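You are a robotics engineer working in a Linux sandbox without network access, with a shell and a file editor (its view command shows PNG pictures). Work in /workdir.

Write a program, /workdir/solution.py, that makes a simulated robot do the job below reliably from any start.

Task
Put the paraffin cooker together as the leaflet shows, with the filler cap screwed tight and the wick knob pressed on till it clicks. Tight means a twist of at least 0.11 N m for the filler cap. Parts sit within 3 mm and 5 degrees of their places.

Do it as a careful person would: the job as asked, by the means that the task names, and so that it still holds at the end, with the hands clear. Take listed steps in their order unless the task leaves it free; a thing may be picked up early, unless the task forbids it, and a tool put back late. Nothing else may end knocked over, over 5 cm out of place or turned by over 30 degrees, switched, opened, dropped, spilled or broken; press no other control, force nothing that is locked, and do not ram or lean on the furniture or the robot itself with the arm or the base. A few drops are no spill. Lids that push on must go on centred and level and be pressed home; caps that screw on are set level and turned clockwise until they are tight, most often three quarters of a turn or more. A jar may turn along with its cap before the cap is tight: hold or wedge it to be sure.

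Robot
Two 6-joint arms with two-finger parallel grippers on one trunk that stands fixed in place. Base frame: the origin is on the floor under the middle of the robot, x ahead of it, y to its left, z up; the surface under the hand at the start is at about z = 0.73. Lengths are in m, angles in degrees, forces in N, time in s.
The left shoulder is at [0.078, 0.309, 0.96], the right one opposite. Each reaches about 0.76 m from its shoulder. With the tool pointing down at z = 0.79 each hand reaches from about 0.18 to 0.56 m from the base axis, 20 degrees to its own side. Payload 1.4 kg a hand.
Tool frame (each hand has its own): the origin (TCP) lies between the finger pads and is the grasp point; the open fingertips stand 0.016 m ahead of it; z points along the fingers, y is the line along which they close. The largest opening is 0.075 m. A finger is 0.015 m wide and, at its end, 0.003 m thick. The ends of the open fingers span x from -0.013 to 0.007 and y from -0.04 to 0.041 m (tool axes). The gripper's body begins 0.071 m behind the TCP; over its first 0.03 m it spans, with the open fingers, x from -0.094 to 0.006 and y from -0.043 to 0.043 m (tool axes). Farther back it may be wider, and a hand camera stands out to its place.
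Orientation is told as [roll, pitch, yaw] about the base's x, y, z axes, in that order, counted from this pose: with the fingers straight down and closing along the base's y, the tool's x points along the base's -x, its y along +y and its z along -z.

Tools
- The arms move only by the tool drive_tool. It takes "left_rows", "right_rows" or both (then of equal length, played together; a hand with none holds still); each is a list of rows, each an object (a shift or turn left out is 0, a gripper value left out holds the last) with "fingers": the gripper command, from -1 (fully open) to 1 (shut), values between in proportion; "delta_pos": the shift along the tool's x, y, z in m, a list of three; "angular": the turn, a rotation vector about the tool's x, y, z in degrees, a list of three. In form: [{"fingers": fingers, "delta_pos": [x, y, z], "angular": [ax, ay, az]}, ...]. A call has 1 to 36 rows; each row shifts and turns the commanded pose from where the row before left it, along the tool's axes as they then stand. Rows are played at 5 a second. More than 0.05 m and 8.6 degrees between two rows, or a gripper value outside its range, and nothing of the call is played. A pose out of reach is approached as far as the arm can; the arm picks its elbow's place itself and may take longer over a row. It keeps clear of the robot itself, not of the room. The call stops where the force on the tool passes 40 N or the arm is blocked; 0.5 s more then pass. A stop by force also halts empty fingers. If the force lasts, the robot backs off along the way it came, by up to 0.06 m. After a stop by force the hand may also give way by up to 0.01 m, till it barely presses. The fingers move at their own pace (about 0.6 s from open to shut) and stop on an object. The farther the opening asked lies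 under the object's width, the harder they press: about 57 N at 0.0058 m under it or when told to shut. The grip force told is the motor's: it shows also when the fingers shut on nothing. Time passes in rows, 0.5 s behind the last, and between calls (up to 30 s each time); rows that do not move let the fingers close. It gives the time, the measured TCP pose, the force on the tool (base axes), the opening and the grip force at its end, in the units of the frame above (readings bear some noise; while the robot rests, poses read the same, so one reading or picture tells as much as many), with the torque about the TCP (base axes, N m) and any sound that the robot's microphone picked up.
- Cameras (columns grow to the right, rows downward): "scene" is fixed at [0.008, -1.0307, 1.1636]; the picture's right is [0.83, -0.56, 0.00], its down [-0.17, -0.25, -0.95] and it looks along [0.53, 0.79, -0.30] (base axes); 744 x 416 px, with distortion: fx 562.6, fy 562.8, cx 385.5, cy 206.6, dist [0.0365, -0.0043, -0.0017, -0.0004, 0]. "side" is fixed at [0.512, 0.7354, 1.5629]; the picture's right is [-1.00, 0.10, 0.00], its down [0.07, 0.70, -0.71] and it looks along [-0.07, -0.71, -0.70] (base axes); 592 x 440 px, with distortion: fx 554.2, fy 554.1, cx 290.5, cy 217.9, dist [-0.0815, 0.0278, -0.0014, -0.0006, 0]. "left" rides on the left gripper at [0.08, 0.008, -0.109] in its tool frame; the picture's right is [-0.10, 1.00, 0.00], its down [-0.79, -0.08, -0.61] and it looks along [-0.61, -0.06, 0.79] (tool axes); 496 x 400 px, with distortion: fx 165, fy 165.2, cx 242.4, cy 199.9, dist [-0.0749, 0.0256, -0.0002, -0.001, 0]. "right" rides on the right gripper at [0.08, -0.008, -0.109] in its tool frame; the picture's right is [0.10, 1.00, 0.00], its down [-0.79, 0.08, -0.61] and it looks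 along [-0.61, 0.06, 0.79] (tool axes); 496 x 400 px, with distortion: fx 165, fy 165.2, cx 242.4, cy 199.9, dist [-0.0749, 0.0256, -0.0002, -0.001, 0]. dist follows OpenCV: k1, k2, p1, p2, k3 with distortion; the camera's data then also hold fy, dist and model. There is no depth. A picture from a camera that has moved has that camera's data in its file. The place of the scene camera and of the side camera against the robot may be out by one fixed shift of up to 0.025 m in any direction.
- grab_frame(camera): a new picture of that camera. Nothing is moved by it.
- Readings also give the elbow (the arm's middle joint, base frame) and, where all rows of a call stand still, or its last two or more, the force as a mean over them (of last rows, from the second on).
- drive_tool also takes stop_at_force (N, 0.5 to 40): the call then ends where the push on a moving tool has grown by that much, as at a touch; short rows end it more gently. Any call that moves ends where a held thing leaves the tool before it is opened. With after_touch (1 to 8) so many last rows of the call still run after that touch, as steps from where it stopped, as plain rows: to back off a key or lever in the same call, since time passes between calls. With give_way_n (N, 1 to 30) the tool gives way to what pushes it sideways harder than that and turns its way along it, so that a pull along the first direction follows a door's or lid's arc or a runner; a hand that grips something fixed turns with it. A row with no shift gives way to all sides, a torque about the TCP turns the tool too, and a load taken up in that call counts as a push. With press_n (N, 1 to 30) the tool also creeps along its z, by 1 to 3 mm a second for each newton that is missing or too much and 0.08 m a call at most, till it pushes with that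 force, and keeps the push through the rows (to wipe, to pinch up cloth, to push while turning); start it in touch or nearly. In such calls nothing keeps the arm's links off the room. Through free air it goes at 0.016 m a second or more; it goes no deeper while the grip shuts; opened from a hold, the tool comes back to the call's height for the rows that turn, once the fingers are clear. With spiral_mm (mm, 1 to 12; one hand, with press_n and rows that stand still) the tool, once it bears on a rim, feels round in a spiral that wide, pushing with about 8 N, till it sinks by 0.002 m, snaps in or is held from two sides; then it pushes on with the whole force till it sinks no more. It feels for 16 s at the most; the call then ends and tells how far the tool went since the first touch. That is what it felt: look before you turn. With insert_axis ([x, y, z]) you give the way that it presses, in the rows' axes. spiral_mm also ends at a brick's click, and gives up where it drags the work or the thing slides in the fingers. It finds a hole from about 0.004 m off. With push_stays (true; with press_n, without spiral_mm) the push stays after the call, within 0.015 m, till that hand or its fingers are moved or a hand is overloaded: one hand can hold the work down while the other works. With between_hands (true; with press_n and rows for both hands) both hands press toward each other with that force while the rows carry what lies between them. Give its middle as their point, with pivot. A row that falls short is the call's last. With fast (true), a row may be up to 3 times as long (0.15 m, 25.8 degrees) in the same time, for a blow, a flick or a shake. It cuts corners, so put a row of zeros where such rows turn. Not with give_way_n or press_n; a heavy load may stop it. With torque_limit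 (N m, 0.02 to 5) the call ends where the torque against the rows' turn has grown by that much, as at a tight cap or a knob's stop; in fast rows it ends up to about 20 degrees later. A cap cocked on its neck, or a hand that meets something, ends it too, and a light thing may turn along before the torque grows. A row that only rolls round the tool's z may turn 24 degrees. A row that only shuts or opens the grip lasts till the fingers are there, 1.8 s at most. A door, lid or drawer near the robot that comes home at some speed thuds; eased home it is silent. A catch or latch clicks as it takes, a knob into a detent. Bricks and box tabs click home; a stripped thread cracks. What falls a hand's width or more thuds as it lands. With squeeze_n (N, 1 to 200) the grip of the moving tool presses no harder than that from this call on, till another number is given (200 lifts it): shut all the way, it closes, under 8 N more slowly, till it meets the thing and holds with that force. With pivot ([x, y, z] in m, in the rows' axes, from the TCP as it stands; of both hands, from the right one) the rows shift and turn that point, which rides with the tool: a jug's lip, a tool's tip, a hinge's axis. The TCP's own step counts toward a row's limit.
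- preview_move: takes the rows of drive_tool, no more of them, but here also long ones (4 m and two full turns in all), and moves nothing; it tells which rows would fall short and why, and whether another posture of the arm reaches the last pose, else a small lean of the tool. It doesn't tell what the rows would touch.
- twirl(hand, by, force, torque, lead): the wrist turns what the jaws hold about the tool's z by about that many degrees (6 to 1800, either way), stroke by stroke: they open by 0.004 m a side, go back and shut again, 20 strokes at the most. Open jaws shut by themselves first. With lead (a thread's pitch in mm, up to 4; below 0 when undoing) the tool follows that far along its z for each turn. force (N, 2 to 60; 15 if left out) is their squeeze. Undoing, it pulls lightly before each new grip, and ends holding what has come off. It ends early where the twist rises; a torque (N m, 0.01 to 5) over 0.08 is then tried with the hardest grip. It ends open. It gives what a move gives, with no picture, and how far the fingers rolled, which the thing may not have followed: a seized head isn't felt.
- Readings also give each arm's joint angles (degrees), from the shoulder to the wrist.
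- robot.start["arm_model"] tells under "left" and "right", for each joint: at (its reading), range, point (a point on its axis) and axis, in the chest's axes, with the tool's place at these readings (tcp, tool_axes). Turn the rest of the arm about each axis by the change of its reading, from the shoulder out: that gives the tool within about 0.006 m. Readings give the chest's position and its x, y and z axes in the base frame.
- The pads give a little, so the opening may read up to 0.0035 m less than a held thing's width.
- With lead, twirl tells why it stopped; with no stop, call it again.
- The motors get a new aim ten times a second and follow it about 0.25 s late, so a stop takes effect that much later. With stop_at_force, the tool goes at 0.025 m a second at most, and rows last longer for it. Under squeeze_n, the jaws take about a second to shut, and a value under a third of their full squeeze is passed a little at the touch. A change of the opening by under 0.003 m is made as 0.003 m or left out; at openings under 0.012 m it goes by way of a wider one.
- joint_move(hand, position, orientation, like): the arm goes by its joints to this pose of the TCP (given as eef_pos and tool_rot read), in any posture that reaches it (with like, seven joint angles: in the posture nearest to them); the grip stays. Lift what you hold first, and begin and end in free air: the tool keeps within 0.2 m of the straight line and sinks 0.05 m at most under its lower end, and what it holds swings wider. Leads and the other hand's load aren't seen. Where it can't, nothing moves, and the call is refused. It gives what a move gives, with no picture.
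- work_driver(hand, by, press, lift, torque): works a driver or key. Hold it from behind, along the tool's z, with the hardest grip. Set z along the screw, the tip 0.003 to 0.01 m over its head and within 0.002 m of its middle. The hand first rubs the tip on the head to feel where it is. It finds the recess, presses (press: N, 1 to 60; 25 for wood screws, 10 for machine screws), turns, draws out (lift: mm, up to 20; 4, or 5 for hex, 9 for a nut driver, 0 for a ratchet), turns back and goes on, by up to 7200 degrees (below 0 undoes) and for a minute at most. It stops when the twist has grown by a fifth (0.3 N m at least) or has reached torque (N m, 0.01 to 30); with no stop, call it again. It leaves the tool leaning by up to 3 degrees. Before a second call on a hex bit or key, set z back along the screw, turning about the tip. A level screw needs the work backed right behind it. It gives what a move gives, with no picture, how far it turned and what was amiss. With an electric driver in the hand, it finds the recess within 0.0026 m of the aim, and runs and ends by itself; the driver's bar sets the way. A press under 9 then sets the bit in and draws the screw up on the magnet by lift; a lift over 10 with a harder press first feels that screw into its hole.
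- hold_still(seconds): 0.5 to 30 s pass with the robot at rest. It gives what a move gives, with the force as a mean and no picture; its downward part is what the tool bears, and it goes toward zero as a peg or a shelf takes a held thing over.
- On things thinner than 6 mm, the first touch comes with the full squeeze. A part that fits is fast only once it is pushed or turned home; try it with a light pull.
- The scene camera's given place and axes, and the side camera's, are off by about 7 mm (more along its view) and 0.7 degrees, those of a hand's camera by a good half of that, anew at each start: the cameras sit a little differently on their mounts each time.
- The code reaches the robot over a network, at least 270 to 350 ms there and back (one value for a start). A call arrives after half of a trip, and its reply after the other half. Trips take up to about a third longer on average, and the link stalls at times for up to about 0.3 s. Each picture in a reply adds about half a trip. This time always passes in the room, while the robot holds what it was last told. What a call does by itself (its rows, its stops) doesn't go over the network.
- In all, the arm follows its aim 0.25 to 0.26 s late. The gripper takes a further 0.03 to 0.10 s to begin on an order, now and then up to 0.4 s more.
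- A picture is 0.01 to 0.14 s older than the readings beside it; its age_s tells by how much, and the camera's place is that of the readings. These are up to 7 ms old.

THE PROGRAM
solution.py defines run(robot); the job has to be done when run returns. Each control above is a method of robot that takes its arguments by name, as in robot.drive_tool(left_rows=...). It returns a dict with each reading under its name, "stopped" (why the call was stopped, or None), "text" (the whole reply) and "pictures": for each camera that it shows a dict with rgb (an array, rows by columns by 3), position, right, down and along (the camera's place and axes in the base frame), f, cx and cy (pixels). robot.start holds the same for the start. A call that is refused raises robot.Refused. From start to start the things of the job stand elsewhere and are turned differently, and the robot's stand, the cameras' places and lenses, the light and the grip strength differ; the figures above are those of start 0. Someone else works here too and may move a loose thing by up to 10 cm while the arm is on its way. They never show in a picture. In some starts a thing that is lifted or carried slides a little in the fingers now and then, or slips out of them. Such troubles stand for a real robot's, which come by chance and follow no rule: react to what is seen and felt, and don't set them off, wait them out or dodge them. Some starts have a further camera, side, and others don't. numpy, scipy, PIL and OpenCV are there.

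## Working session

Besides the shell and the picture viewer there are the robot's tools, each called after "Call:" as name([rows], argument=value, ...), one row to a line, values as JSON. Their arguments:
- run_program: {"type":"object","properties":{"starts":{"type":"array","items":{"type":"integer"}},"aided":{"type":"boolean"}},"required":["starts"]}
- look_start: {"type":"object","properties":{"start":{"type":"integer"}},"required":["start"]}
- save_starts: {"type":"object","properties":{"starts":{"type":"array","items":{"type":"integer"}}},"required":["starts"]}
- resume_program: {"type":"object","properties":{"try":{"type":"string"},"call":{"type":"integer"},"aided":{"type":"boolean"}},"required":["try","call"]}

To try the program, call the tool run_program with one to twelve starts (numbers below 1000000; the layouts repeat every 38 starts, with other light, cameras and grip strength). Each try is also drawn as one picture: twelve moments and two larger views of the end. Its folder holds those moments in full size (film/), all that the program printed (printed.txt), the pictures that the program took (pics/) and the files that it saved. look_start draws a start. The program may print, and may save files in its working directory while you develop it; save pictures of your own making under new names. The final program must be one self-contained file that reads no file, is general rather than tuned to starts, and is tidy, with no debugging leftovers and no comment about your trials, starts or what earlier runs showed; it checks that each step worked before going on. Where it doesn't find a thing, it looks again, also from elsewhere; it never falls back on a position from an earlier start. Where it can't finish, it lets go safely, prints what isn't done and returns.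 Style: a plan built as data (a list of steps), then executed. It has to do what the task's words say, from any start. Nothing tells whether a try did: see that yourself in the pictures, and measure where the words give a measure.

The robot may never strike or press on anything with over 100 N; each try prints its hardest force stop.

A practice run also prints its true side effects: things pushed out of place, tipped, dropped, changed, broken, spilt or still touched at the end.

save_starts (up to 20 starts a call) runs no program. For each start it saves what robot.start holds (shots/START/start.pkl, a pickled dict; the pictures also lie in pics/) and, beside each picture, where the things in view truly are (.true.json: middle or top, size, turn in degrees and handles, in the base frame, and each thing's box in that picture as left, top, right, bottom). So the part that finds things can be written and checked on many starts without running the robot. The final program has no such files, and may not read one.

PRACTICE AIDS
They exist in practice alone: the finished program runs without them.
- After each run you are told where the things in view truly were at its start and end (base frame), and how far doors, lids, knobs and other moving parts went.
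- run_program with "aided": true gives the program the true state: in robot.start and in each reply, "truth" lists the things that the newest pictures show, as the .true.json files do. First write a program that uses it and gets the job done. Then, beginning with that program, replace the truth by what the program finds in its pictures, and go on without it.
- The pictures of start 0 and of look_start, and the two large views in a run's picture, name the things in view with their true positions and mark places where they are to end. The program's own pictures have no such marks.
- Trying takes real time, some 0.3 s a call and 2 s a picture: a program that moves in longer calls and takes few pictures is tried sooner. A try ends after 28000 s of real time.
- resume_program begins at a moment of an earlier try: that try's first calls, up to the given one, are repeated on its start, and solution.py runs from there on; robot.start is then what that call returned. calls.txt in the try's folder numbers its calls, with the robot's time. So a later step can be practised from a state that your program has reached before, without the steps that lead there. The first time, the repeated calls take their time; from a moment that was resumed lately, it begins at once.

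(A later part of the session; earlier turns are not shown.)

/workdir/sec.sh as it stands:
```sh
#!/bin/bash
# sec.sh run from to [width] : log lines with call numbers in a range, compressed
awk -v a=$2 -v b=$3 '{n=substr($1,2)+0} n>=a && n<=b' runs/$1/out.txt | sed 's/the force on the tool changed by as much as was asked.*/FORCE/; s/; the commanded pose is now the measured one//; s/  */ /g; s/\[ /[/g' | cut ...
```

Call:
run_program(starts=[1024,1025,1026,1027,1028,1029,1030,1031,1032,1033,1034,1035])

```text
start 1024: the program ran to its end; ended at 989 s after 547 calls; force stops 0; side effects: none; picture: runs/025_start1024/film.png
truly, at the start (base frame, m): cooker tank middle [0.384, -0.058, 0.773], turned -90.0 degrees; wick carrier middle [0.53, -0.042, 0.749], turned -99.0 degrees; inner flame tube middle [0.252, -0.424, 0.772], turned -36.0 degrees; outer flame tube middle [0.248, -0.299, 0.772], turned 71.0 degrees; burner jacket middle [0.404, -0.477, 0.777], turned 35.0 degrees; flame spreader middle [0.238, -0.189, 0.744], turned 12.0 degrees; filler strainer middle [0.577, 0.277, 0.746], turned 69.0 degrees; cooker leg middle [0.36, 0.335, 0.798], turned -90.0 degrees; cooker leg middle [0.405, 0.335, 0.798], turned -90.0 degrees; cooker leg middle [0.45, 0.335, 0.798], turned -90.0 degrees; cooker leg middle [0.495, 0.335, 0.798], turned -90.0 degrees; cooker top middle [0.408, 0.166, 0.744], turned -89.0 degrees; pot stand middle [0.428, -0.278, 0.745], turned -95.0 degrees; filler cap middle [0.233, 0.303, 0.741], turned -86.0 degrees; wick knob middle [0.246, 0.374, 0.739], turned -153.0 degrees; cooker leaflet middle [0.671, -0.045, 0.863], turned -90.0 degrees
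truly, at the end (base frame, m): cooker tank middle [0.386, -0.062, 0.773], turned -95.0 degrees; wick carrier middle [0.386, -0.061, 0.799], turned -73.0 degrees; inner flame tube middle [0.386, -0.062, 0.844], turned 19.0 degrees; outer flame tube middle [0.387, -0.062, 0.838], turned 112.0 degrees; burner jacket middle [0.385, -0.062, 0.843], turned 106.0 degrees; flame spreader middle [0.387, -0.063, 0.89], turned 37.0 degrees; filler strainer middle [0.392, 0.015, 0.802], turned 33.0 degrees; cooker leg middle [0.438, -0.123, 0.842], turned -139.0 degrees; cooker leg middle [0.447, -0.01, 0.842], turned -140.0 degrees; cooker leg middle [0.325, -0.113, 0.842], turned -140.0 degrees; cooker leg middle [0.334, 0.0, 0.842], turned -140.0 degrees; cooker top middle [0.386, -0.062, 0.907], turned -95.0 degrees; pot stand middle [0.385, -0.061, 0.923], turned -95.0 degrees; filler cap middle [0.392, 0.015, 0.811], turned -114.0 degrees; wick knob middle [0.309, -0.055, 0.81], turned 127.0 degrees; blue mailer right inner wall middle [0.307, 0.535, 0.731], turned to 0.0 degrees (shut 90.0, open 0.0)
truly, parts that move: blue mailer right inner wall turns from 90 (shut) to 0 (open) degrees: 0 at the start, 0 to 0 on the way, 0 at the end

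start 1025: the program ran to its end; ended at 1551 s after 908 calls; force stops 2, the hardest at 44 N; side effects: none; picture: runs/025_start1025/film.png
truly, at the start (base frame, m): cooker tank middle [0.372, -0.195, 0.773], turned -90.0 degrees; wick carrier middle [0.297, 0.111, 0.749], turned 25.0 degrees; inner flame tube middle [0.207, -0.305, 0.772], turned -6.0 degrees; outer flame tube middle [0.283, -0.377, 0.772], turned 173.0 degrees; burner jacket middle [0.461, -0.631, 0.777], turned -174.0 degrees; flame spreader middle [0.275, -0.472, 0.744], turned -45.0 degrees; filler strainer middle [0.236, 0.215, 0.746], turned -63.0 degrees; cooker leg middle [0.359, 0.185, 0.798], turned -90.0 degrees; cooker leg middle [0.404, 0.185, 0.798], turned -90.0 degrees; cooker leg middle [0.449, 0.185, 0.798], turned -90.0 degrees; cooker leg middle [0.494, 0.185, 0.798], turned -90.0 degrees; cooker top middle [0.46, 0.037, 0.744], turned -92.0 degrees; pot stand middle [0.444, -0.433, 0.745], turned -90.0 degrees; filler cap middle [0.513, -0.16, 0.741], turned -2.0 degrees; wick knob middle [0.202, -0.002, 0.739], turned -105.0 degrees; blue mailer right inner wall middle [0.307, 0.385, 0.731], turned to 0.0 degrees (shut 90.0, open 0.0)
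truly, at the end (base frame, m): cooker tank middle [0.375, -0.193, 0.773], turned -91.0 degrees; wick carrier middle [0.375, -0.193, 0.799], turned -26.0 degrees; inner flame tube middle [0.375, -0.192, 0.844], turned 52.0 degrees; outer flame tube middle [0.375, -0.193, 0.838], turned -128.0 degrees; burner jacket middle [0.376, -0.194, 0.843], turned -131.0 degrees; flame spreader middle [0.374, -0.192, 0.89], turned 28.0 degrees; filler strainer middle [0.376, -0.116, 0.802], turned -126.0 degrees; cooker leg middle [0.431, -0.25, 0.842], turned -121.0 degrees; cooker leg middle [0.318, -0.249, 0.842], turned -91.0 degrees; cooker leg middle [0.433, -0.137, 0.842], turned -137.0 degrees; cooker leg middle [0.319, -0.136, 0.842], turned -122.0 degrees; cooker top middle [0.376, -0.193, 0.907], turned -91.0 degrees; pot stand middle [0.375, -0.193, 0.923], turned -91.0 degrees; filler cap middle [0.376, -0.116, 0.81], turned 14.0 degrees; wick knob middle [0.298, -0.192, 0.81], turned 166.0 degrees; blue mailer right front ear middle [0.224, 0.453, 0.731], turned to -0.0 degrees (shut 90.0, open 0.0)
truly, parts that move: blue mailer right inner wall turns from 90 (shut) to 0 (open) degrees: 0 at the start, 0 to 0 on the way, 0 at the end; blue mailer right front ear turns from 90 (shut) to 0 (open) degrees: -0 at the start, -0 to -0 on the way, -0 at the end
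put in inner flame tube: the inner flame tube does not go into its place; trying again
put in inner flame tube: the inner flame tube is not where it was; trying again
put in inner flame tube: the inner flame tube does not go into its place; trying again

start 1026: the program ran to its end; ended at 1014 s after 566 calls; force stops 0; side effects: none; picture: runs/025_start1026/film.png
truly, at the start (base frame, m): cooker tank middle [0.512, -0.084, 0.773], turned -92.0 degrees; wick carrier middle [0.429, 0.08, 0.749], turned 94.0 degrees; inner flame tube middle [0.428, -0.343, 0.772], turned -24.0 degrees; outer flame tube middle [0.356, -0.163, 0.772], turned -173.0 degrees; burner jacket middle [0.435, -0.524, 0.777], turned 17.0 degrees; flame spreader middle [0.527, -0.253, 0.744], turned 0.0 degrees; filler strainer middle [0.446, 0.218, 0.746], turned -21.0 degrees; cooker leg middle [0.51, 0.285, 0.798], turned -90.0 degrees; cooker leg middle [0.555, 0.285, 0.798], turned -90.0 degrees; cooker leg middle [0.6, 0.285, 0.798], turned -90.0 degrees; cooker leg middle [0.645, 0.285, 0.798], turned -90.0 degrees; cooker top middle [0.597, 0.146, 0.744], turned -91.0 degrees; pot stand middle [0.615, -0.523, 0.745], turned -85.0 degrees; filler cap middle [0.368, -0.066, 0.741], turned 142.0 degrees; wick knob middle [0.383, 0.249, 0.739], turned 153.0 degrees; blue mailer right front ear middle [0.374, 0.553, 0.731], turned to -0.0 degrees (shut 90.0, open 0.0)
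truly, at the end (base frame, m): cooker tank middle [0.515, -0.089, 0.773], turned -92.0 degrees; wick carrier middle [0.516, -0.089, 0.799], turned 77.0 degrees; inner flame tube middle [0.516, -0.089, 0.844], turned 26.0 degrees; outer flame tube middle [0.516, -0.09, 0.838], turned -160.0 degrees; burner jacket middle [0.516, -0.089, 0.843], turned 76.0 degrees; flame spreader middle [0.517, -0.089, 0.89], turned 29.0 degrees; filler strainer middle [0.517, -0.013, 0.802], turned -35.0 degrees; cooker leg middle [0.57, -0.147, 0.842], turned -136.0 degrees; cooker leg middle [0.573, -0.034, 0.842], turned -136.0 degrees; cooker leg middle [0.457, -0.144, 0.842], turned -136.0 degrees; cooker leg middle [0.46, -0.031, 0.842], turned -136.0 degrees; cooker top middle [0.516, -0.089, 0.907], turned -91.0 degrees; pot stand middle [0.518, -0.09, 0.923], turned -92.0 degrees; filler cap middle [0.517, -0.012, 0.81], turned -174.0 degrees; wick knob middle [0.438, -0.087, 0.81], turned 137.0 degrees; blue mailer right inner wall middle [0.457, 0.485, 0.731], turned to 0.0 degrees (shut 90.0, open 0.0)
truly, parts that move: blue mailer right front ear turns from 90 (shut) to 0 (open) degrees: -0 at the start, -0 to -0 on the way, -0 at the end; blue mailer right inner wall turns from 90 (shut) to 0 (open) degrees: 0 at the start, 0 to 0 on the way, 0 at the end

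start 1027: the program ran to its end; ended at 1262 s after 672 calls; force stops 0; side effects: none; picture: runs/025_start1027/film.png
truly, at the start (base frame, m): cooker tank middle [0.487, -0.1, 0.773], turned -91.0 degrees; wick carrier middle [0.386, 0.114, 0.749], turned 140.0 degrees; inner flame tube middle [0.326, 0.038, 0.772], turned 1.0 degrees; outer flame tube middle [0.36, -0.291, 0.772], turned -58.0 degrees; burner jacket middle [0.501, -0.529, 0.777], turned 82.0 degrees; flame spreader middle [0.349, -0.39, 0.744], turned 29.0 degrees; filler strainer middle [0.316, -0.072, 0.746], turned 8.0 degrees; cooker leg middle [0.46, 0.285, 0.798], turned -90.0 degrees; cooker leg middle [0.505, 0.285, 0.798], turned -90.0 degrees; cooker leg middle [0.55, 0.285, 0.798], turned -90.0 degrees; cooker leg middle [0.595, 0.285, 0.798], turned -90.0 degrees; cooker top middle [0.542, 0.146, 0.744], turned -89.0 degrees; pot stand middle [0.553, -0.353, 0.745], turned -92.0 degrees; filler cap middle [0.336, 0.31, 0.741], turned -12.0 degrees; wick knob middle [0.558, 0.331, 0.739], turned -142.0 degrees; blue mailer right inner wall middle [0.407, 0.485, 0.731], turned to 0.0 degrees (shut 90.0, open 0.0)
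truly, at the end (base frame, m): cooker tank middle [0.491, -0.098, 0.773], turned -90.0 degrees; wick carrier middle [0.491, -0.098, 0.799], turned 139.0 degrees; inner flame tube middle [0.492, -0.098, 0.844], turned -29.0 degrees; outer flame tube middle [0.492, -0.098, 0.838], turned -29.0 degrees; burner jacket middle [0.492, -0.098, 0.843], turned 142.0 degrees; flame spreader middle [0.492, -0.099, 0.89], turned 89.0 degrees; filler strainer middle [0.491, -0.021, 0.802], turned -7.0 degrees; cooker leg middle [0.547, -0.155, 0.842], turned -106.0 degrees; cooker leg middle [0.548, -0.042, 0.842], turned -136.0 degrees; cooker leg middle [0.434, -0.155, 0.842], turned -136.0 degrees; cooker leg middle [0.435, -0.041, 0.842], turned -136.0 degrees; cooker top middle [0.491, -0.099, 0.907], turned -90.0 degrees; pot stand middle [0.492, -0.098, 0.923], turned -90.0 degrees; filler cap middle [0.492, -0.021, 0.81], turned -118.0 degrees; wick knob middle [0.414, -0.098, 0.81], turned 84.0 degrees; blue mailer right front ear middle [0.324, 0.553, 0.731], turned to -0.0 degrees (shut 90.0, open 0.0)
truly, parts that move: blue mailer right inner wall turns from 90 (shut) to 0 (open) degrees: 0 at the start, 0 to 0 on the way, 0 at the end; blue mailer right front ear turns from 90 (shut) to 0 (open) degrees: -0 at the start, -0 to -0 on the way, -0 at the end
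put in wick knob: the fingers met something on the way down to the wick knob; trying again
put in wick knob: the fingers missed the wick knob; trying again
put in wick knob: the wick knob is not where it was; trying again
put in cooker top: the cooker top is not where it was; trying again
put in pot stand: the pot stand slipped out of the fingers; trying again

start 1028: the program ran to its end; ended at 1106 s after 580 calls; force stops 0; side effects: none; picture: runs/025_start1028/film.png
truly, at the start (base frame, m): cooker tank middle [0.421, -0.006, 0.773], turned -87.0 degrees; wick carrier middle [0.311, 0.181, 0.749], turned 94.0 degrees; inner flame tube middle [0.259, -0.189, 0.772], turned -84.0 degrees; outer flame tube middle [0.263, -0.062, 0.772], turned 161.0 degrees; burner jacket middle [0.463, -0.379, 0.777], turned 177.0 degrees; flame spreader middle [0.323, -0.333, 0.744], turned -140.0 degrees; filler strainer middle [0.28, 0.235, 0.746], turned 80.0 degrees; cooker leg middle [0.41, 0.385, 0.798], turned -90.0 degrees; cooker leg middle [0.455, 0.385, 0.798], turned -90.0 degrees; cooker leg middle [0.5, 0.385, 0.798], turned -90.0 degrees; cooker leg middle [0.545, 0.385, 0.798], turned -90.0 degrees; cooker top middle [0.456, 0.225, 0.744], turned -91.0 degrees; pot stand middle [0.492, -0.217, 0.745], turned -90.0 degrees; filler cap middle [0.613, 0.421, 0.741], turned -100.0 degrees; wick knob middle [0.339, 0.447, 0.739], turned -74.0 degrees; blue mailer right inner wall middle [0.357, 0.585, 0.731], turned to 0.0 degrees (shut 90.0, open 0.0)
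truly, at the end (base frame, m): cooker tank middle [0.419, -0.005, 0.773], turned -89.0 degrees; wick carrier middle [0.42, -0.005, 0.799], turned 81.0 degrees; inner flame tube middle [0.42, -0.005, 0.844], turned -114.0 degrees; outer flame tube middle [0.42, -0.005, 0.838], turned 129.0 degrees; burner jacket middle [0.42, -0.004, 0.843], turned -121.0 degrees; flame spreader middle [0.42, -0.005, 0.89], turned -64.0 degrees; filler strainer middle [0.417, 0.073, 0.802], turned 111.0 degrees; cooker leg middle [0.477, -0.06, 0.842], turned -134.0 degrees; cooker leg middle [0.475, 0.053, 0.842], turned -135.0 degrees; cooker leg middle [0.364, -0.062, 0.842], turned -134.0 degrees; cooker leg middle [0.362, 0.051, 0.842], turned -148.0 degrees; cooker top middle [0.42, -0.005, 0.907], turned -89.0 degrees; pot stand middle [0.421, -0.004, 0.923], turned -88.0 degrees; filler cap middle [0.418, 0.072, 0.81], turned -145.0 degrees; wick knob middle [0.343, -0.006, 0.81], turned -104.0 degrees; blue mailer right inner wall middle [0.357, 0.585, 0.731], turned to 0.0 degrees (shut 90.0, open 0.0)
truly, parts that move: blue mailer right inner wall turns from 90 (shut) to 0 (open) degrees: 0 at the start, 0 to 0 on the way, 0 at the end

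start 1029: the program ran to its end; ended at 1023 s after 595 calls; force stops 0; side effects: none; picture: runs/025_start1029/film.png
truly, at the start (base frame, m): cooker tank middle [0.474, -0.128, 0.773], turned -90.0 degrees; wick carrier middle [0.377, 0.102, 0.749], turned 143.0 degrees; inner flame tube middle [0.331, -0.194, 0.772], turned 152.0 degrees; outer flame tube middle [0.41, -0.323, 0.772], turned 124.0 degrees; burner jacket middle [0.488, -0.527, 0.777], turned 174.0 degrees; flame spreader middle [0.647, -0.082, 0.744], turned 2.0 degrees; filler strainer middle [0.368, 0.22, 0.746], turned 103.0 degrees; cooker leg middle [0.509, 0.285, 0.798], turned -90.0 degrees; cooker leg middle [0.554, 0.285, 0.798], turned -90.0 degrees; cooker leg middle [0.599, 0.285, 0.798], turned -90.0 degrees; cooker leg middle [0.644, 0.285, 0.798], turned -90.0 degrees; cooker top middle [0.584, 0.132, 0.744], turned -87.0 degrees; pot stand middle [0.572, -0.34, 0.745], turned 93.0 degrees; filler cap middle [0.42, 0.291, 0.741], turned -103.0 degrees; wick knob middle [0.442, 0.035, 0.739], turned -69.0 degrees; blue mailer right front ear middle [0.374, 0.553, 0.731], turned to -0.0 degrees (shut 90.0, open 0.0)
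truly, at the end (base frame, m): cooker tank middle [0.472, -0.127, 0.773], turned -87.0 degrees; wick carrier middle [0.473, -0.127, 0.799], turned 100.0 degrees; inner flame tube middle [0.472, -0.127, 0.844], turned 155.0 degrees; outer flame tube middle [0.472, -0.127, 0.838], turned 143.0 degrees; burner jacket middle [0.472, -0.127, 0.843], turned -138.0 degrees; flame spreader middle [0.473, -0.126, 0.89], turned -40.0 degrees; filler strainer middle [0.468, -0.049, 0.802], turned 73.0 degrees; cooker leg middle [0.531, -0.18, 0.842], turned -145.0 degrees; cooker leg middle [0.419, -0.187, 0.842], turned -131.0 degrees; cooker leg middle [0.525, -0.067, 0.842], turned -131.0 degrees; cooker leg middle [0.412, -0.074, 0.842], turned -131.0 degrees; cooker top middle [0.472, -0.127, 0.907], turned -86.0 degrees; pot stand middle [0.474, -0.126, 0.923], turned 94.0 degrees; filler cap middle [0.467, -0.05, 0.81], turned -145.0 degrees; wick knob middle [0.395, -0.131, 0.81], turned -111.0 degrees; blue mailer right front ear middle [0.374, 0.553, 0.731], turned to -0.0 degrees (shut 90.0, open 0.0)
truly, parts that move: blue mailer right front ear turns from 90 (shut) to 0 (open) degrees: -0 at the start, -0 to -0 on the way, -0 at the end; blue mailer right inner wall turns from 90 (shut) to 0 (open) degrees: 0 at the start, 0 to 0 on the way, 0 at the end

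start 1030: the program ran to its end; ended at 1740 s after 1152 calls; force stops 0; side effects: none; picture: runs/025_start1030/film.png
truly, at the start (base frame, m): cooker tank middle [0.376, -0.189, 0.773], turned -87.0 degrees; wick carrier middle [0.215, -0.223, 0.749], turned -127.0 degrees; inner flame tube middle [0.26, -0.552, 0.772], turned 42.0 degrees; outer flame tube middle [0.258, -0.47, 0.772], turned -179.0 degrees; burner jacket middle [0.357, -0.575, 0.777], turned -90.0 degrees; flame spreader middle [0.297, -0.344, 0.744], turned -78.0 degrees; filler strainer middle [0.529, -0.153, 0.746], turned 37.0 degrees; cooker leg middle [0.36, 0.185, 0.798], turned -90.0 degrees; cooker leg middle [0.405, 0.185, 0.798], turned -90.0 degrees; cooker leg middle [0.45, 0.185, 0.798], turned -90.0 degrees; cooker leg middle [0.495, 0.185, 0.798], turned -90.0 degrees; cooker top middle [0.437, 0.04, 0.744], turned -90.0 degrees; pot stand middle [0.442, -0.417, 0.745], turned -90.0 degrees; filler cap middle [0.23, 0.085, 0.741], turned 24.0 degrees; wick knob middle [0.248, 0.256, 0.739], turned -125.0 degrees; blue mailer right inner wall middle [0.307, 0.385, 0.731], turned to 0.0 degrees (shut 90.0, open 0.0)
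truly, at the end (base frame, m): cooker tank middle [0.38, -0.186, 0.773], turned -86.0 degrees; wick carrier middle [0.381, -0.185, 0.799], turned -75.0 degrees; inner flame tube middle [0.257, -0.042, 0.772], turned -109.0 degrees; outer flame tube middle [0.258, -0.47, 0.772], turned -179.0 degrees; burner jacket middle [0.357, -0.575, 0.777], turned -90.0 degrees; flame spreader middle [0.297, -0.344, 0.744], turned -78.0 degrees; filler strainer middle [0.375, -0.109, 0.802], turned 70.0 degrees; cooker leg middle [0.36, 0.185, 0.798], turned -90.0 degrees; cooker leg middle [0.405, 0.185, 0.798], turned -90.0 degrees; cooker leg middle [0.45, 0.185, 0.798], turned -90.0 degrees; cooker leg middle [0.495, 0.185, 0.798], turned -90.0 degrees; cooker top middle [0.437, 0.04, 0.744], turned -90.0 degrees; pot stand middle [0.442, -0.417, 0.745], turned -90.0 degrees; filler cap middle [0.375, -0.109, 0.81], turned 13.0 degrees; wick knob middle [0.303, -0.191, 0.81], turned -151.0 degrees; blue mailer right front ear middle [0.224, 0.453, 0.731], turned to -0.0 degrees (shut 90.0, open 0.0)
truly, parts that move: blue mailer right inner wall turns from 90 (shut) to 0 (open) degrees: 0 at the start, 0 to 0 on the way, 0 at the end; blue mailer right wall top turns from 90 (shut) to 0 (open) degrees: 0 at the start, 0 to 0 on the way, 0 at the end; blue mailer right front ear turns from 90 (shut) to 0 (open) degrees: -0 at the start, -0 to -0 on the way, -0 at the end
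put in inner flame tube: the inner flame tube does not go into its place; trying again
put in inner flame tube: the inner flame tube does not go into its place; trying again
put in inner flame tube: the inner flame tube does not go into its place; trying again
put in inner flame tube: the inner flame tube does not go into its place; trying again
put in inner flame tube: the inner flame tube does not go into its place; trying again
put in inner flame tube: the inner flame tube does not go into its place; trying again
put in inner flame tube: the inner flame tube does not go into its place; trying again
Stopped: the inner flame tube does not go into its place. Not done: put in inner flame tube, put in outer flame tube, put in burner jacket, put in flame spreader, put in leg 1, put in leg 2, put in leg 3, put in leg 4, put in cooker top, put in pot stand

start 1031: the program ran to its end; ended at 1110 s after 636 calls; force stops 0; side effects: none; picture: runs/025_start1031/film.png
truly, at the start (base frame, m): cooker tank middle [0.5, -0.147, 0.773], turned -90.0 degrees; wick carrier middle [0.359, 0.011, 0.749], turned -23.0 degrees; inner flame tube middle [0.312, -0.16, 0.772], turned 70.0 degrees; outer flame tube middle [0.33, -0.361, 0.772], turned 103.0 degrees; burner jacket middle [0.37, -0.469, 0.777], turned 98.0 degrees; flame spreader middle [0.308, -0.269, 0.744], turned 121.0 degrees; filler strainer middle [0.308, -0.086, 0.746], turned -130.0 degrees; cooker leg middle [0.46, 0.235, 0.798], turned -90.0 degrees; cooker leg middle [0.505, 0.235, 0.798], turned -90.0 degrees; cooker leg middle [0.55, 0.235, 0.798], turned -90.0 degrees; cooker leg middle [0.595, 0.235, 0.798], turned -90.0 degrees; cooker top middle [0.537, 0.083, 0.744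], turned -90.0 degrees; pot stand middle [0.56, -0.4, 0.745], turned -92.0 degrees; filler cap middle [0.343, 0.178, 0.741], turned -132.0 degrees; wick knob middle [0.735, 0.133, 0.739], turned -27.0 degrees; blue mailer right inner wall middle [0.407, 0.435, 0.731], turned to 0.0 degrees (shut 90.0, open 0.0)
truly, at the end (base frame, m): cooker tank middle [0.5, -0.148, 0.773], turned -88.0 degrees; wick carrier middle [0.501, -0.148, 0.799], turned -51.0 degrees; inner flame tube middle [0.5, -0.148, 0.844], turned 41.0 degrees; outer flame tube middle [0.499, -0.148, 0.838], turned 151.0 degrees; burner jacket middle [0.501, -0.148, 0.843], turned 145.0 degrees; flame spreader middle [0.5, -0.148, 0.89], turned 77.0 degrees; filler strainer middle [0.497, -0.072, 0.802], turned -172.0 degrees; cooker leg middle [0.559, -0.203, 0.842], turned -89.0 degrees; cooker leg middle [0.445, -0.207, 0.842], turned -134.0 degrees; cooker leg middle [0.554, -0.089, 0.842], turned -134.0 degrees; cooker leg middle [0.441, -0.094, 0.842], turned -119.0 degrees; cooker top middle [0.5, -0.148, 0.907], turned -88.0 degrees; pot stand middle [0.501, -0.149, 0.923], turned -87.0 degrees; filler cap middle [0.497, -0.071, 0.81], turned -129.0 degrees; wick knob middle [0.423, -0.151, 0.81], turned -54.0 degrees; blue mailer right front ear middle [0.324, 0.503, 0.731], turned to -0.0 degrees (shut 90.0, open 0.0)
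truly, parts that move: blue mailer right inner wall turns from 90 (shut) to 0 (open) degrees: 0 at the start, 0 to 0 on the way, 0 at the end; blue mailer right front ear turns from 90 (shut) to 0 (open) degrees: -0 at the start, -0 to -0 on the way, -0 at the end
put in pot stand: the pot stand slipped out of the fingers; trying again

start 1032: the program ran to its end; ended at 1106 s after 584 calls; force stops 0; side effects: none; picture: runs/025_start1032/film.png
truly, at the start (base frame, m): cooker tank middle [0.307, -0.109, 0.773], turned -89.0 degrees; wick carrier middle [0.208, 0.122, 0.749], turned 18.0 degrees; inner flame tube middle [0.234, -0.394, 0.772], turned -102.0 degrees; outer flame tube middle [0.238, -0.32, 0.772], turned -180.0 degrees; burner jacket middle [0.199, -0.528, 0.777], turned -10.0 degrees; flame spreader middle [0.33, -0.507, 0.744], turned -33.0 degrees; filler strainer middle [0.247, 0.033, 0.746], turned 97.0 degrees; cooker leg middle [0.31, 0.285, 0.798], turned -90.0 degrees; cooker leg middle [0.355, 0.285, 0.798], turned -90.0 degrees; cooker leg middle [0.4, 0.285, 0.798], turned -90.0 degrees; cooker leg middle [0.445, 0.285, 0.798], turned -90.0 degrees; cooker top middle [0.392, 0.129, 0.744], turned -91.0 degrees; pot stand middle [0.411, -0.336, 0.745], turned -86.0 degrees; filler cap middle [0.395, 0.326, 0.741], turned 91.0 degrees; wick knob middle [0.251, 0.211, 0.739], turned -80.0 degrees; candle pack middle [0.372, 0.398, 0.748], turned 0.0 degrees
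truly, at the end (base frame, m): cooker tank middle [0.309, -0.104, 0.773], turned -92.0 degrees; wick carrier middle [0.309, -0.103, 0.799], turned -60.0 degrees; inner flame tube middle [0.309, -0.104, 0.844], turned 0.0 degrees; outer flame tube middle [0.308, -0.105, 0.838], turned -92.0 degrees; burner jacket middle [0.31, -0.104, 0.843], turned 139.0 degrees; flame spreader middle [0.308, -0.104, 0.89], turned 39.0 degrees; filler strainer middle [0.312, -0.027, 0.802], turned 109.0 degrees; cooker leg middle [0.364, -0.163, 0.842], turned -93.0 degrees; cooker leg middle [0.25, -0.158, 0.842], turned -137.0 degrees; cooker leg middle [0.368, -0.049, 0.842], turned -137.0 degrees; cooker leg middle [0.255, -0.045, 0.842], turned -137.0 degrees; cooker top middle [0.309, -0.104, 0.907], turned -92.0 degrees; pot stand middle [0.309, -0.103, 0.923], turned -92.0 degrees; filler cap middle [0.312, -0.027, 0.81], turned -62.0 degrees; wick knob middle [0.232, -0.101, 0.81], turned -22.0 degrees; blue mailer right inner wall middle [0.257, 0.485, 0.731], turned to 0.0 degrees (shut 90.0, open 0.0)
truly, parts that move: blue mailer right inner wall turns from 90 (shut) to 0 (open) degrees: 0 at the start, 0 to 0 on the way, 0 at the end
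put in wick carrier: the right hand finds no clear way; trying again

start 1033: the program ran to its end; ended at 1020 s after 551 calls; force stops 0; side effects: none; picture: runs/025_start1033/film.png
truly, at the start (base frame, m): cooker tank middle [0.449, -0.004, 0.773], turned -89.0 degrees; wick carrier middle [0.324, 0.172, 0.749], turned -44.0 degrees; inner flame tube middle [0.635, -0.084, 0.772], turned 30.0 degrees; outer flame tube middle [0.38, -0.283, 0.772], turned -49.0 degrees; burner jacket middle [0.529, -0.383, 0.777], turned -3.0 degrees; flame spreader middle [0.323, -0.185, 0.744], turned -82.0 degrees; filler strainer middle [0.286, 0.093, 0.746], turned -172.0 degrees; cooker leg middle [0.459, 0.385, 0.798], turned -90.0 degrees; cooker leg middle [0.504, 0.385, 0.798], turned -90.0 degrees; cooker leg middle [0.549, 0.385, 0.798], turned -90.0 degrees; cooker leg middle [0.594, 0.385, 0.798], turned -90.0 degrees; cooker top middle [0.522, 0.224, 0.744], turned -86.0 degrees; pot stand middle [0.536, -0.217, 0.745], turned -91.0 degrees; filler cap middle [0.296, 0.242, 0.741], turned -77.0 degrees; wick knob middle [0.72, 0.306, 0.739], turned 154.0 degrees; blue mailer right inner wall middle [0.407, 0.585, 0.731], turned to 0.0 degrees (shut 90.0, open 0.0)
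truly, at the end (base frame, m): cooker tank middle [0.449, -0.003, 0.773], turned -87.0 degrees; wick carrier middle [0.45, -0.003, 0.799], turned -56.0 degrees; inner flame tube middle [0.45, -0.003, 0.844], turned 49.0 degrees; outer flame tube middle [0.449, -0.003, 0.838], turned -15.0 degrees; burner jacket middle [0.45, -0.003, 0.843], turned 46.0 degrees; flame spreader middle [0.45, -0.002, 0.89], turned -78.0 degrees; filler strainer middle [0.445, 0.075, 0.802], turned -154.0 degrees; cooker leg middle [0.509, -0.056, 0.842], turned -132.0 degrees; cooker leg middle [0.502, 0.057, 0.842], turned -132.0 degrees; cooker leg middle [0.396, -0.063, 0.842], turned -132.0 degrees; cooker leg middle [0.389, 0.05, 0.842], turned -147.0 degrees; cooker top middle [0.449, -0.003, 0.907], turned -87.0 degrees; pot stand middle [0.451, -0.002, 0.923], turned -86.0 degrees; filler cap middle [0.445, 0.074, 0.81], turned -88.0 degrees; wick knob middle [0.373, -0.007, 0.81], turned 128.0 degrees; blue mailer right inner wall middle [0.407, 0.585, 0.731], turned to 0.0 degrees (shut 90.0, open 0.0)
truly, parts that move: blue mailer right inner wall turns from 90 (shut) to 0 (open) degrees: 0 at the start, 0 to 0 on the way, 0 at the end

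start 1034: the program ran to its end; ended at 2568 s after 1092 calls; force stops 0; side effects: none; picture: runs/025_start1034/film.png
truly, at the start (base frame, m): cooker tank middle [0.444, -0.038, 0.773], turned -94.0 degrees; wick carrier middle [0.321, 0.352, 0.749], turned -71.0 degrees; inner flame tube middle [0.317, -0.335, 0.772], turned 22.0 degrees; outer flame tube middle [0.329, -0.231, 0.772], turned 28.0 degrees; burner jacket middle [0.529, -0.472, 0.777], turned -168.0 degrees; flame spreader middle [0.42, -0.458, 0.744], turned -5.0 degrees; filler strainer middle [0.313, 0.228, 0.746], turned 20.0 degrees; cooker leg middle [0.459, 0.335, 0.798], turned -90.0 degrees; cooker leg middle [0.504, 0.335, 0.798], turned -90.0 degrees; cooker leg middle [0.549, 0.335, 0.798], turned -90.0 degrees; cooker leg middle [0.594, 0.335, 0.798], turned -90.0 degrees; cooker top middle [0.531, 0.189, 0.744], turned -88.0 degrees; pot stand middle [0.507, -0.289, 0.745], turned -87.0 degrees; filler cap middle [0.536, 0.384, 0.741], turned -157.0 degrees; wick knob middle [0.398, 0.336, 0.739], turned -6.0 degrees; blue mailer right front ear middle [0.324, 0.603, 0.731], turned to -0.0 degrees (shut 90.0, open 0.0)
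truly, at the end (base frame, m): cooker tank middle [0.443, -0.036, 0.773], turned -94.0 degrees; wick carrier middle [0.442, -0.036, 0.799], turned -149.0 degrees; inner flame tube middle [0.443, -0.035, 0.844], turned 31.0 degrees; outer flame tube middle [0.443, -0.035, 0.838], turned 39.0 degrees; burner jacket middle [0.388, -0.443, 0.779], turned 56.0 degrees; flame spreader middle [0.371, -0.516, 0.744], turned 86.0 degrees; filler strainer middle [0.449, 0.041, 0.802], turned 16.0 degrees; cooker leg middle [0.458, 0.331, 0.799], turned -88.0 degrees; cooker leg middle [0.509, 0.331, 0.798], turned -79.0 degrees; cooker leg middle [0.405, 0.268, 0.792], turned -99.0 degrees; cooker leg middle [0.594, 0.335, 0.798], turned -90.0 degrees; cooker top middle [0.531, 0.189, 0.744], turned -88.0 degrees; pot stand middle [0.507, -0.289, 0.745], turned -87.0 degrees; filler cap middle [0.449, 0.041, 0.81], turned 42.0 degrees; wick knob middle [0.366, -0.03, 0.81], turned -41.0 degrees; blue mailer right front ear middle [0.324, 0.603, 0.731], turned to -0.0 degrees (shut 90.0, open 0.0)
truly, parts that move: blue mailer right front ear turns from 90 (shut) to 0 (open) degrees: -0 at the start, -0 to -0 on the way, -0 at the end; blue mailer right inner wall turns from 90 (shut) to 0 (open) degrees: 0 at the start, 0 to 0 on the way, 0 at the end; blue mailer right back ear turns from 90 (shut) to 0 (open) degrees: 0 at the start, 0 to 0 on the way, 0 at the end; blue mailer right wall top turns from 90 (shut) to 0 (open) degrees: 0 at the start, 0 to 0 on the way, 0 at the end; blue mailer right lid wing turns from 90 (shut) to 0 (open) degrees: 0 at the start, 0 to 0 on the way, 0 at the end; blue mailer right outer wall turns from 90 (shut) to 0 (open) degrees: -0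 at the start, -0 to -0 on the way, -0 at the end
put in burner jacket: the burner jacket slipped out of the fingers; trying again
put in burner jacket: the burner jacket is out of reach; trying again
put in burner jacket: the burner jacket is out of reach; trying again
put in burner jacket: the leg 3 does not go into its place; trying again
put in burner jacket: the burner jacket is not where it was; trying again
put in burner jacket: the burner jacket is out of reach; trying again
put in burner jacket: the fingers missed the burner jacket; trying again
Stopped: the burner jacket is out of reach. Not done: put in burner jacket, put in flame spreader, put in leg 1, put in leg 2, put in leg 3, put in leg 4, put in cooker top, put in pot stand

start 1035: the program ran to its end; ended at 1010 s after 559 calls; force stops 0; side effects: none; picture: runs/025_start1035/film.png
truly, at the start (base frame, m): cooker tank middle [0.483, 0.001, 0.773], turned -90.0 degrees; wick carrier middle [0.336, -0.01, 0.749], turned 120.0 degrees; inner flame tube middle [0.389, -0.255, 0.772], turned 157.0 degrees; outer flame tube middle [0.381, -0.386, 0.772], turned 172.0 degrees; burner jacket middle [0.538, -0.377, 0.777], turned 86.0 degrees; flame spreader middle [0.313, -0.275, 0.744], turned -175.0 degrees; filler strainer middle [0.335, 0.338, 0.746], turned 8.0 degrees; cooker leg middle [0.46, 0.385, 0.798], turned -90.0 degrees; cooker leg middle [0.505, 0.385, 0.798], turned -90.0 degrees; cooker leg middle [0.55, 0.385, 0.798], turned -90.0 degrees; cooker leg middle [0.595, 0.385, 0.798], turned -90.0 degrees; cooker top middle [0.517, 0.234, 0.744], turned 100.0 degrees; pot stand middle [0.525, -0.21, 0.745], turned -89.0 degrees; filler cap middle [0.355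, 0.23, 0.741], turned 28.0 degrees; wick knob middle [0.323, 0.093, 0.739], turned -96.0 degrees; blue mailer right front ear middle [0.324, 0.653, 0.731], turned to -0.0 degrees (shut 90.0, open 0.0)
truly, at the end (base frame, m): cooker tank middle [0.483, 0.003, 0.773], turned -89.0 degrees; wick carrier middle [0.484, 0.003, 0.799], turned 121.0 degrees; inner flame tube middle [0.483, 0.003, 0.844], turned 172.0 degrees; outer flame tube middle [0.484, 0.003, 0.838], turned -142.0 degrees; burner jacket middle [0.484, 0.003, 0.843], turned 131.0 degrees; flame spreader middle [0.484, 0.003, 0.89], turned 157.0 degrees; filler strainer middle [0.481, 0.08, 0.802], turned -36.0 degrees; cooker leg middle [0.541, -0.053, 0.842], turned -134.0 degrees; cooker leg middle [0.538, 0.061, 0.842], turned -134.0 degrees; cooker leg middle [0.428, -0.055, 0.842], turned -133.0 degrees; cooker leg middle [0.425, 0.058, 0.842], turned -148.0 degrees; cooker top middle [0.483, 0.002, 0.907], turned 91.0 degrees; pot stand middle [0.483, 0.004, 0.923], turned -89.0 degrees; filler cap middle [0.481, 0.08, 0.811], turned 0.0 degrees; wick knob middle [0.406, 0.001, 0.81], turned -65.0 degrees; blue mailer right inner wall middle [0.407, 0.585, 0.731], turned to 0.0 degrees (shut 90.0, open 0.0)
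truly, parts that move: blue mailer right front ear turns from 90 (shut) to 0 (open) degrees: -0 at the start, -0 to -0 on the way, -0 at the end; blue mailer right inner wall turns from 90 (shut) to 0 (open) degrees: 0 at the start, 0 to 0 on the way, 0 at the end
```

```bash
cd /workdir && ./sec.sh 025_start1030 215 345 190 | grep -v "^\[[0-9]*\] look" | head -70
```

```text
[220] let_go [0.7 -2.4 49.8] tilt [-0. 0.2] yaw 45 lag [0.7 -0.9 4.7] F [-0.7 2.2 4.8] Mz -0.08 open 43.6
[224] seen [0.71, 0.43]
[224] == put in inner flame tube t 443 real 1214
[224] take inner flame tube right lean 10 yaw 345 cost 1.8
[234] taken [9.3 -0.1 64.5] lag [-0.2 0.7 -0.3] F [0.1 -0.9 -1.8] Mz -0.03 open 34.9 
[234] set_down tank [0. 0. 0.]
[245] touch [-0.8 0.4 87.4] tilt [-0. -0.] yaw 30 lag [0.7 -0.2 3.8] F [1.9 0.5 8.8] Mz -0.01 open 34.9
[245] rim [-0.9 0.6 87.4] tilt [-0. -0.] yaw 30 lag [0.7 -0.2 3.8] F [1.9 0.5 8.8] Mz -0.01 open 34.9
[254] touch [-3. -0.5 90.5] tilt [0.1 -0. ] yaw 30 lag [-1.7 -0.3 4.2] F [0.4 -0.3 10.3] Mz -0.01 open 34.9
[254] rim [-1.5 0.1 88.1] tilt [0.1 -0. ] yaw 30 lag [-1.7 -0.3 4.2] F [0.4 -0.3 10.3] Mz -0.01 open 34.9
[264] touch [0.1 0.8 88.5] tilt [-0.2 -0. ] yaw 30 lag [-0.7 -0.9 4.9] F [0.1 0.1 12. ] Mz -0.01 open 34.9
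[264] rim [0.2 0.4 88.5] tilt [-0.2 -0. ] yaw 30 lag [-0.7 -0.9 4.9] F [0.1 0.1 12. ] Mz -0.01 open 34.9
[273] touch [-1.4 -1.6 90.6] tilt [0.3 -0.1] yaw 30 lag [-2.1 -0.5 4.3] F [-0.6 0. 13.2] Mz -0.01 open 34.9
[273] rim [0.2 -0.8 88.1] tilt [0.3 -0.1] yaw 30 lag [-2.1 -0.5 4.3] F [-0.6 0. 13.2] Mz -0.01 open 34.9
[283] touch [-1.6 1.4 88.4] tilt [0.2 -0.1] yaw 30 lag [-0.9 0.5 4.9] F [-1. -2. 14.7] Mz 0.07 open 34.9
[283] rim [-1.7 1.5 88.4] tilt [0.2 -0.1] yaw 30 lag [-0.9 0.5 4.9] F [-1. -2. 14.7] Mz 0.07 open 34.9
[293] touch [-4.3 -0.9 89.5] tilt [0. -0.1] yaw 30 lag [-1.3 0.2 6. ] F [-2.9 -0.5 14.3] Mz -0.02 open 34.9
[293] rim [-3.4 -0.3 88. ] tilt [0. -0.1] yaw 30 lag [-1.3 0.2 6. ] F [-2.9 -0.5 14.3] Mz -0.02 open 34.9
[303] touch [1.7 0.7 89.2] tilt [-0.5 0.1] yaw 30 lag [0.2 0.5 5.7] F [-0.2 -0.3 14.4] Mz -0.03 open 34.9
[303] rim [2.5 0.9 88.1] tilt [-0.5 0.1] yaw 30 lag [0.2 0.5 5.7] F [-0.2 -0.3 14.4] Mz -0.03 open 34.9
[313] touch [-1.6 -2.2 88.1] tilt [-0.3 0.2] yaw 30 lag [0.6 -0.2 4.6] F [-0.4 0.5 11.3] Mz -0.03 open 34.9
[313] rim [-1.5 -2.2 88.1] tilt [-0.3 0.2] yaw 30 lag [0.6 -0.2 4.6] F [-0.4 0.5 11.3] Mz -0.03 open 34.9
[322] touch [-2.4 0.5 91. ] tilt [-0.4 -0. ] yaw 30 lag [2. 0.3 4.7] F [0.2 -0.7 8.2] Mz -0.01 open 34.9
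[322] rim [-0.3 1.4 88.1] tilt [-0.3 -0. ] yaw 30 lag [2. 0.3 4.7] F [0.2 -0.7 8.2] Mz -0.01 open 34.9
[325] PRINT put in inner flame tube: the inner flame tube does not go into its place; trying again
[325] set_down None [250. -30. 0.]
[333] touch [-116.2 169.7 0.4] tilt [-0.5 -1.3] yaw 86 lag [3.2 5.1 5.3] F [-1.8 -0.7 12.2] Mz 0.00 open 34.9
[333] let_go [-116.2 169.7 0.4] tilt [-0.5 -1.3] yaw 86 lag [3.2 5.1 5.3] F [-1.8 -0.7 12.2] Mz 0.00 open 34.9
[336] take inner flame tube right lean 10 yaw 60 cost 1.4
[345] taken [10.8 -0.2 66.7] lag [0.1 0.5 -0.5] F [1.3 1.4 -1.2] Mz 0.02 open 34.3 
[345] set_down tank [0. 0. 0.]
```

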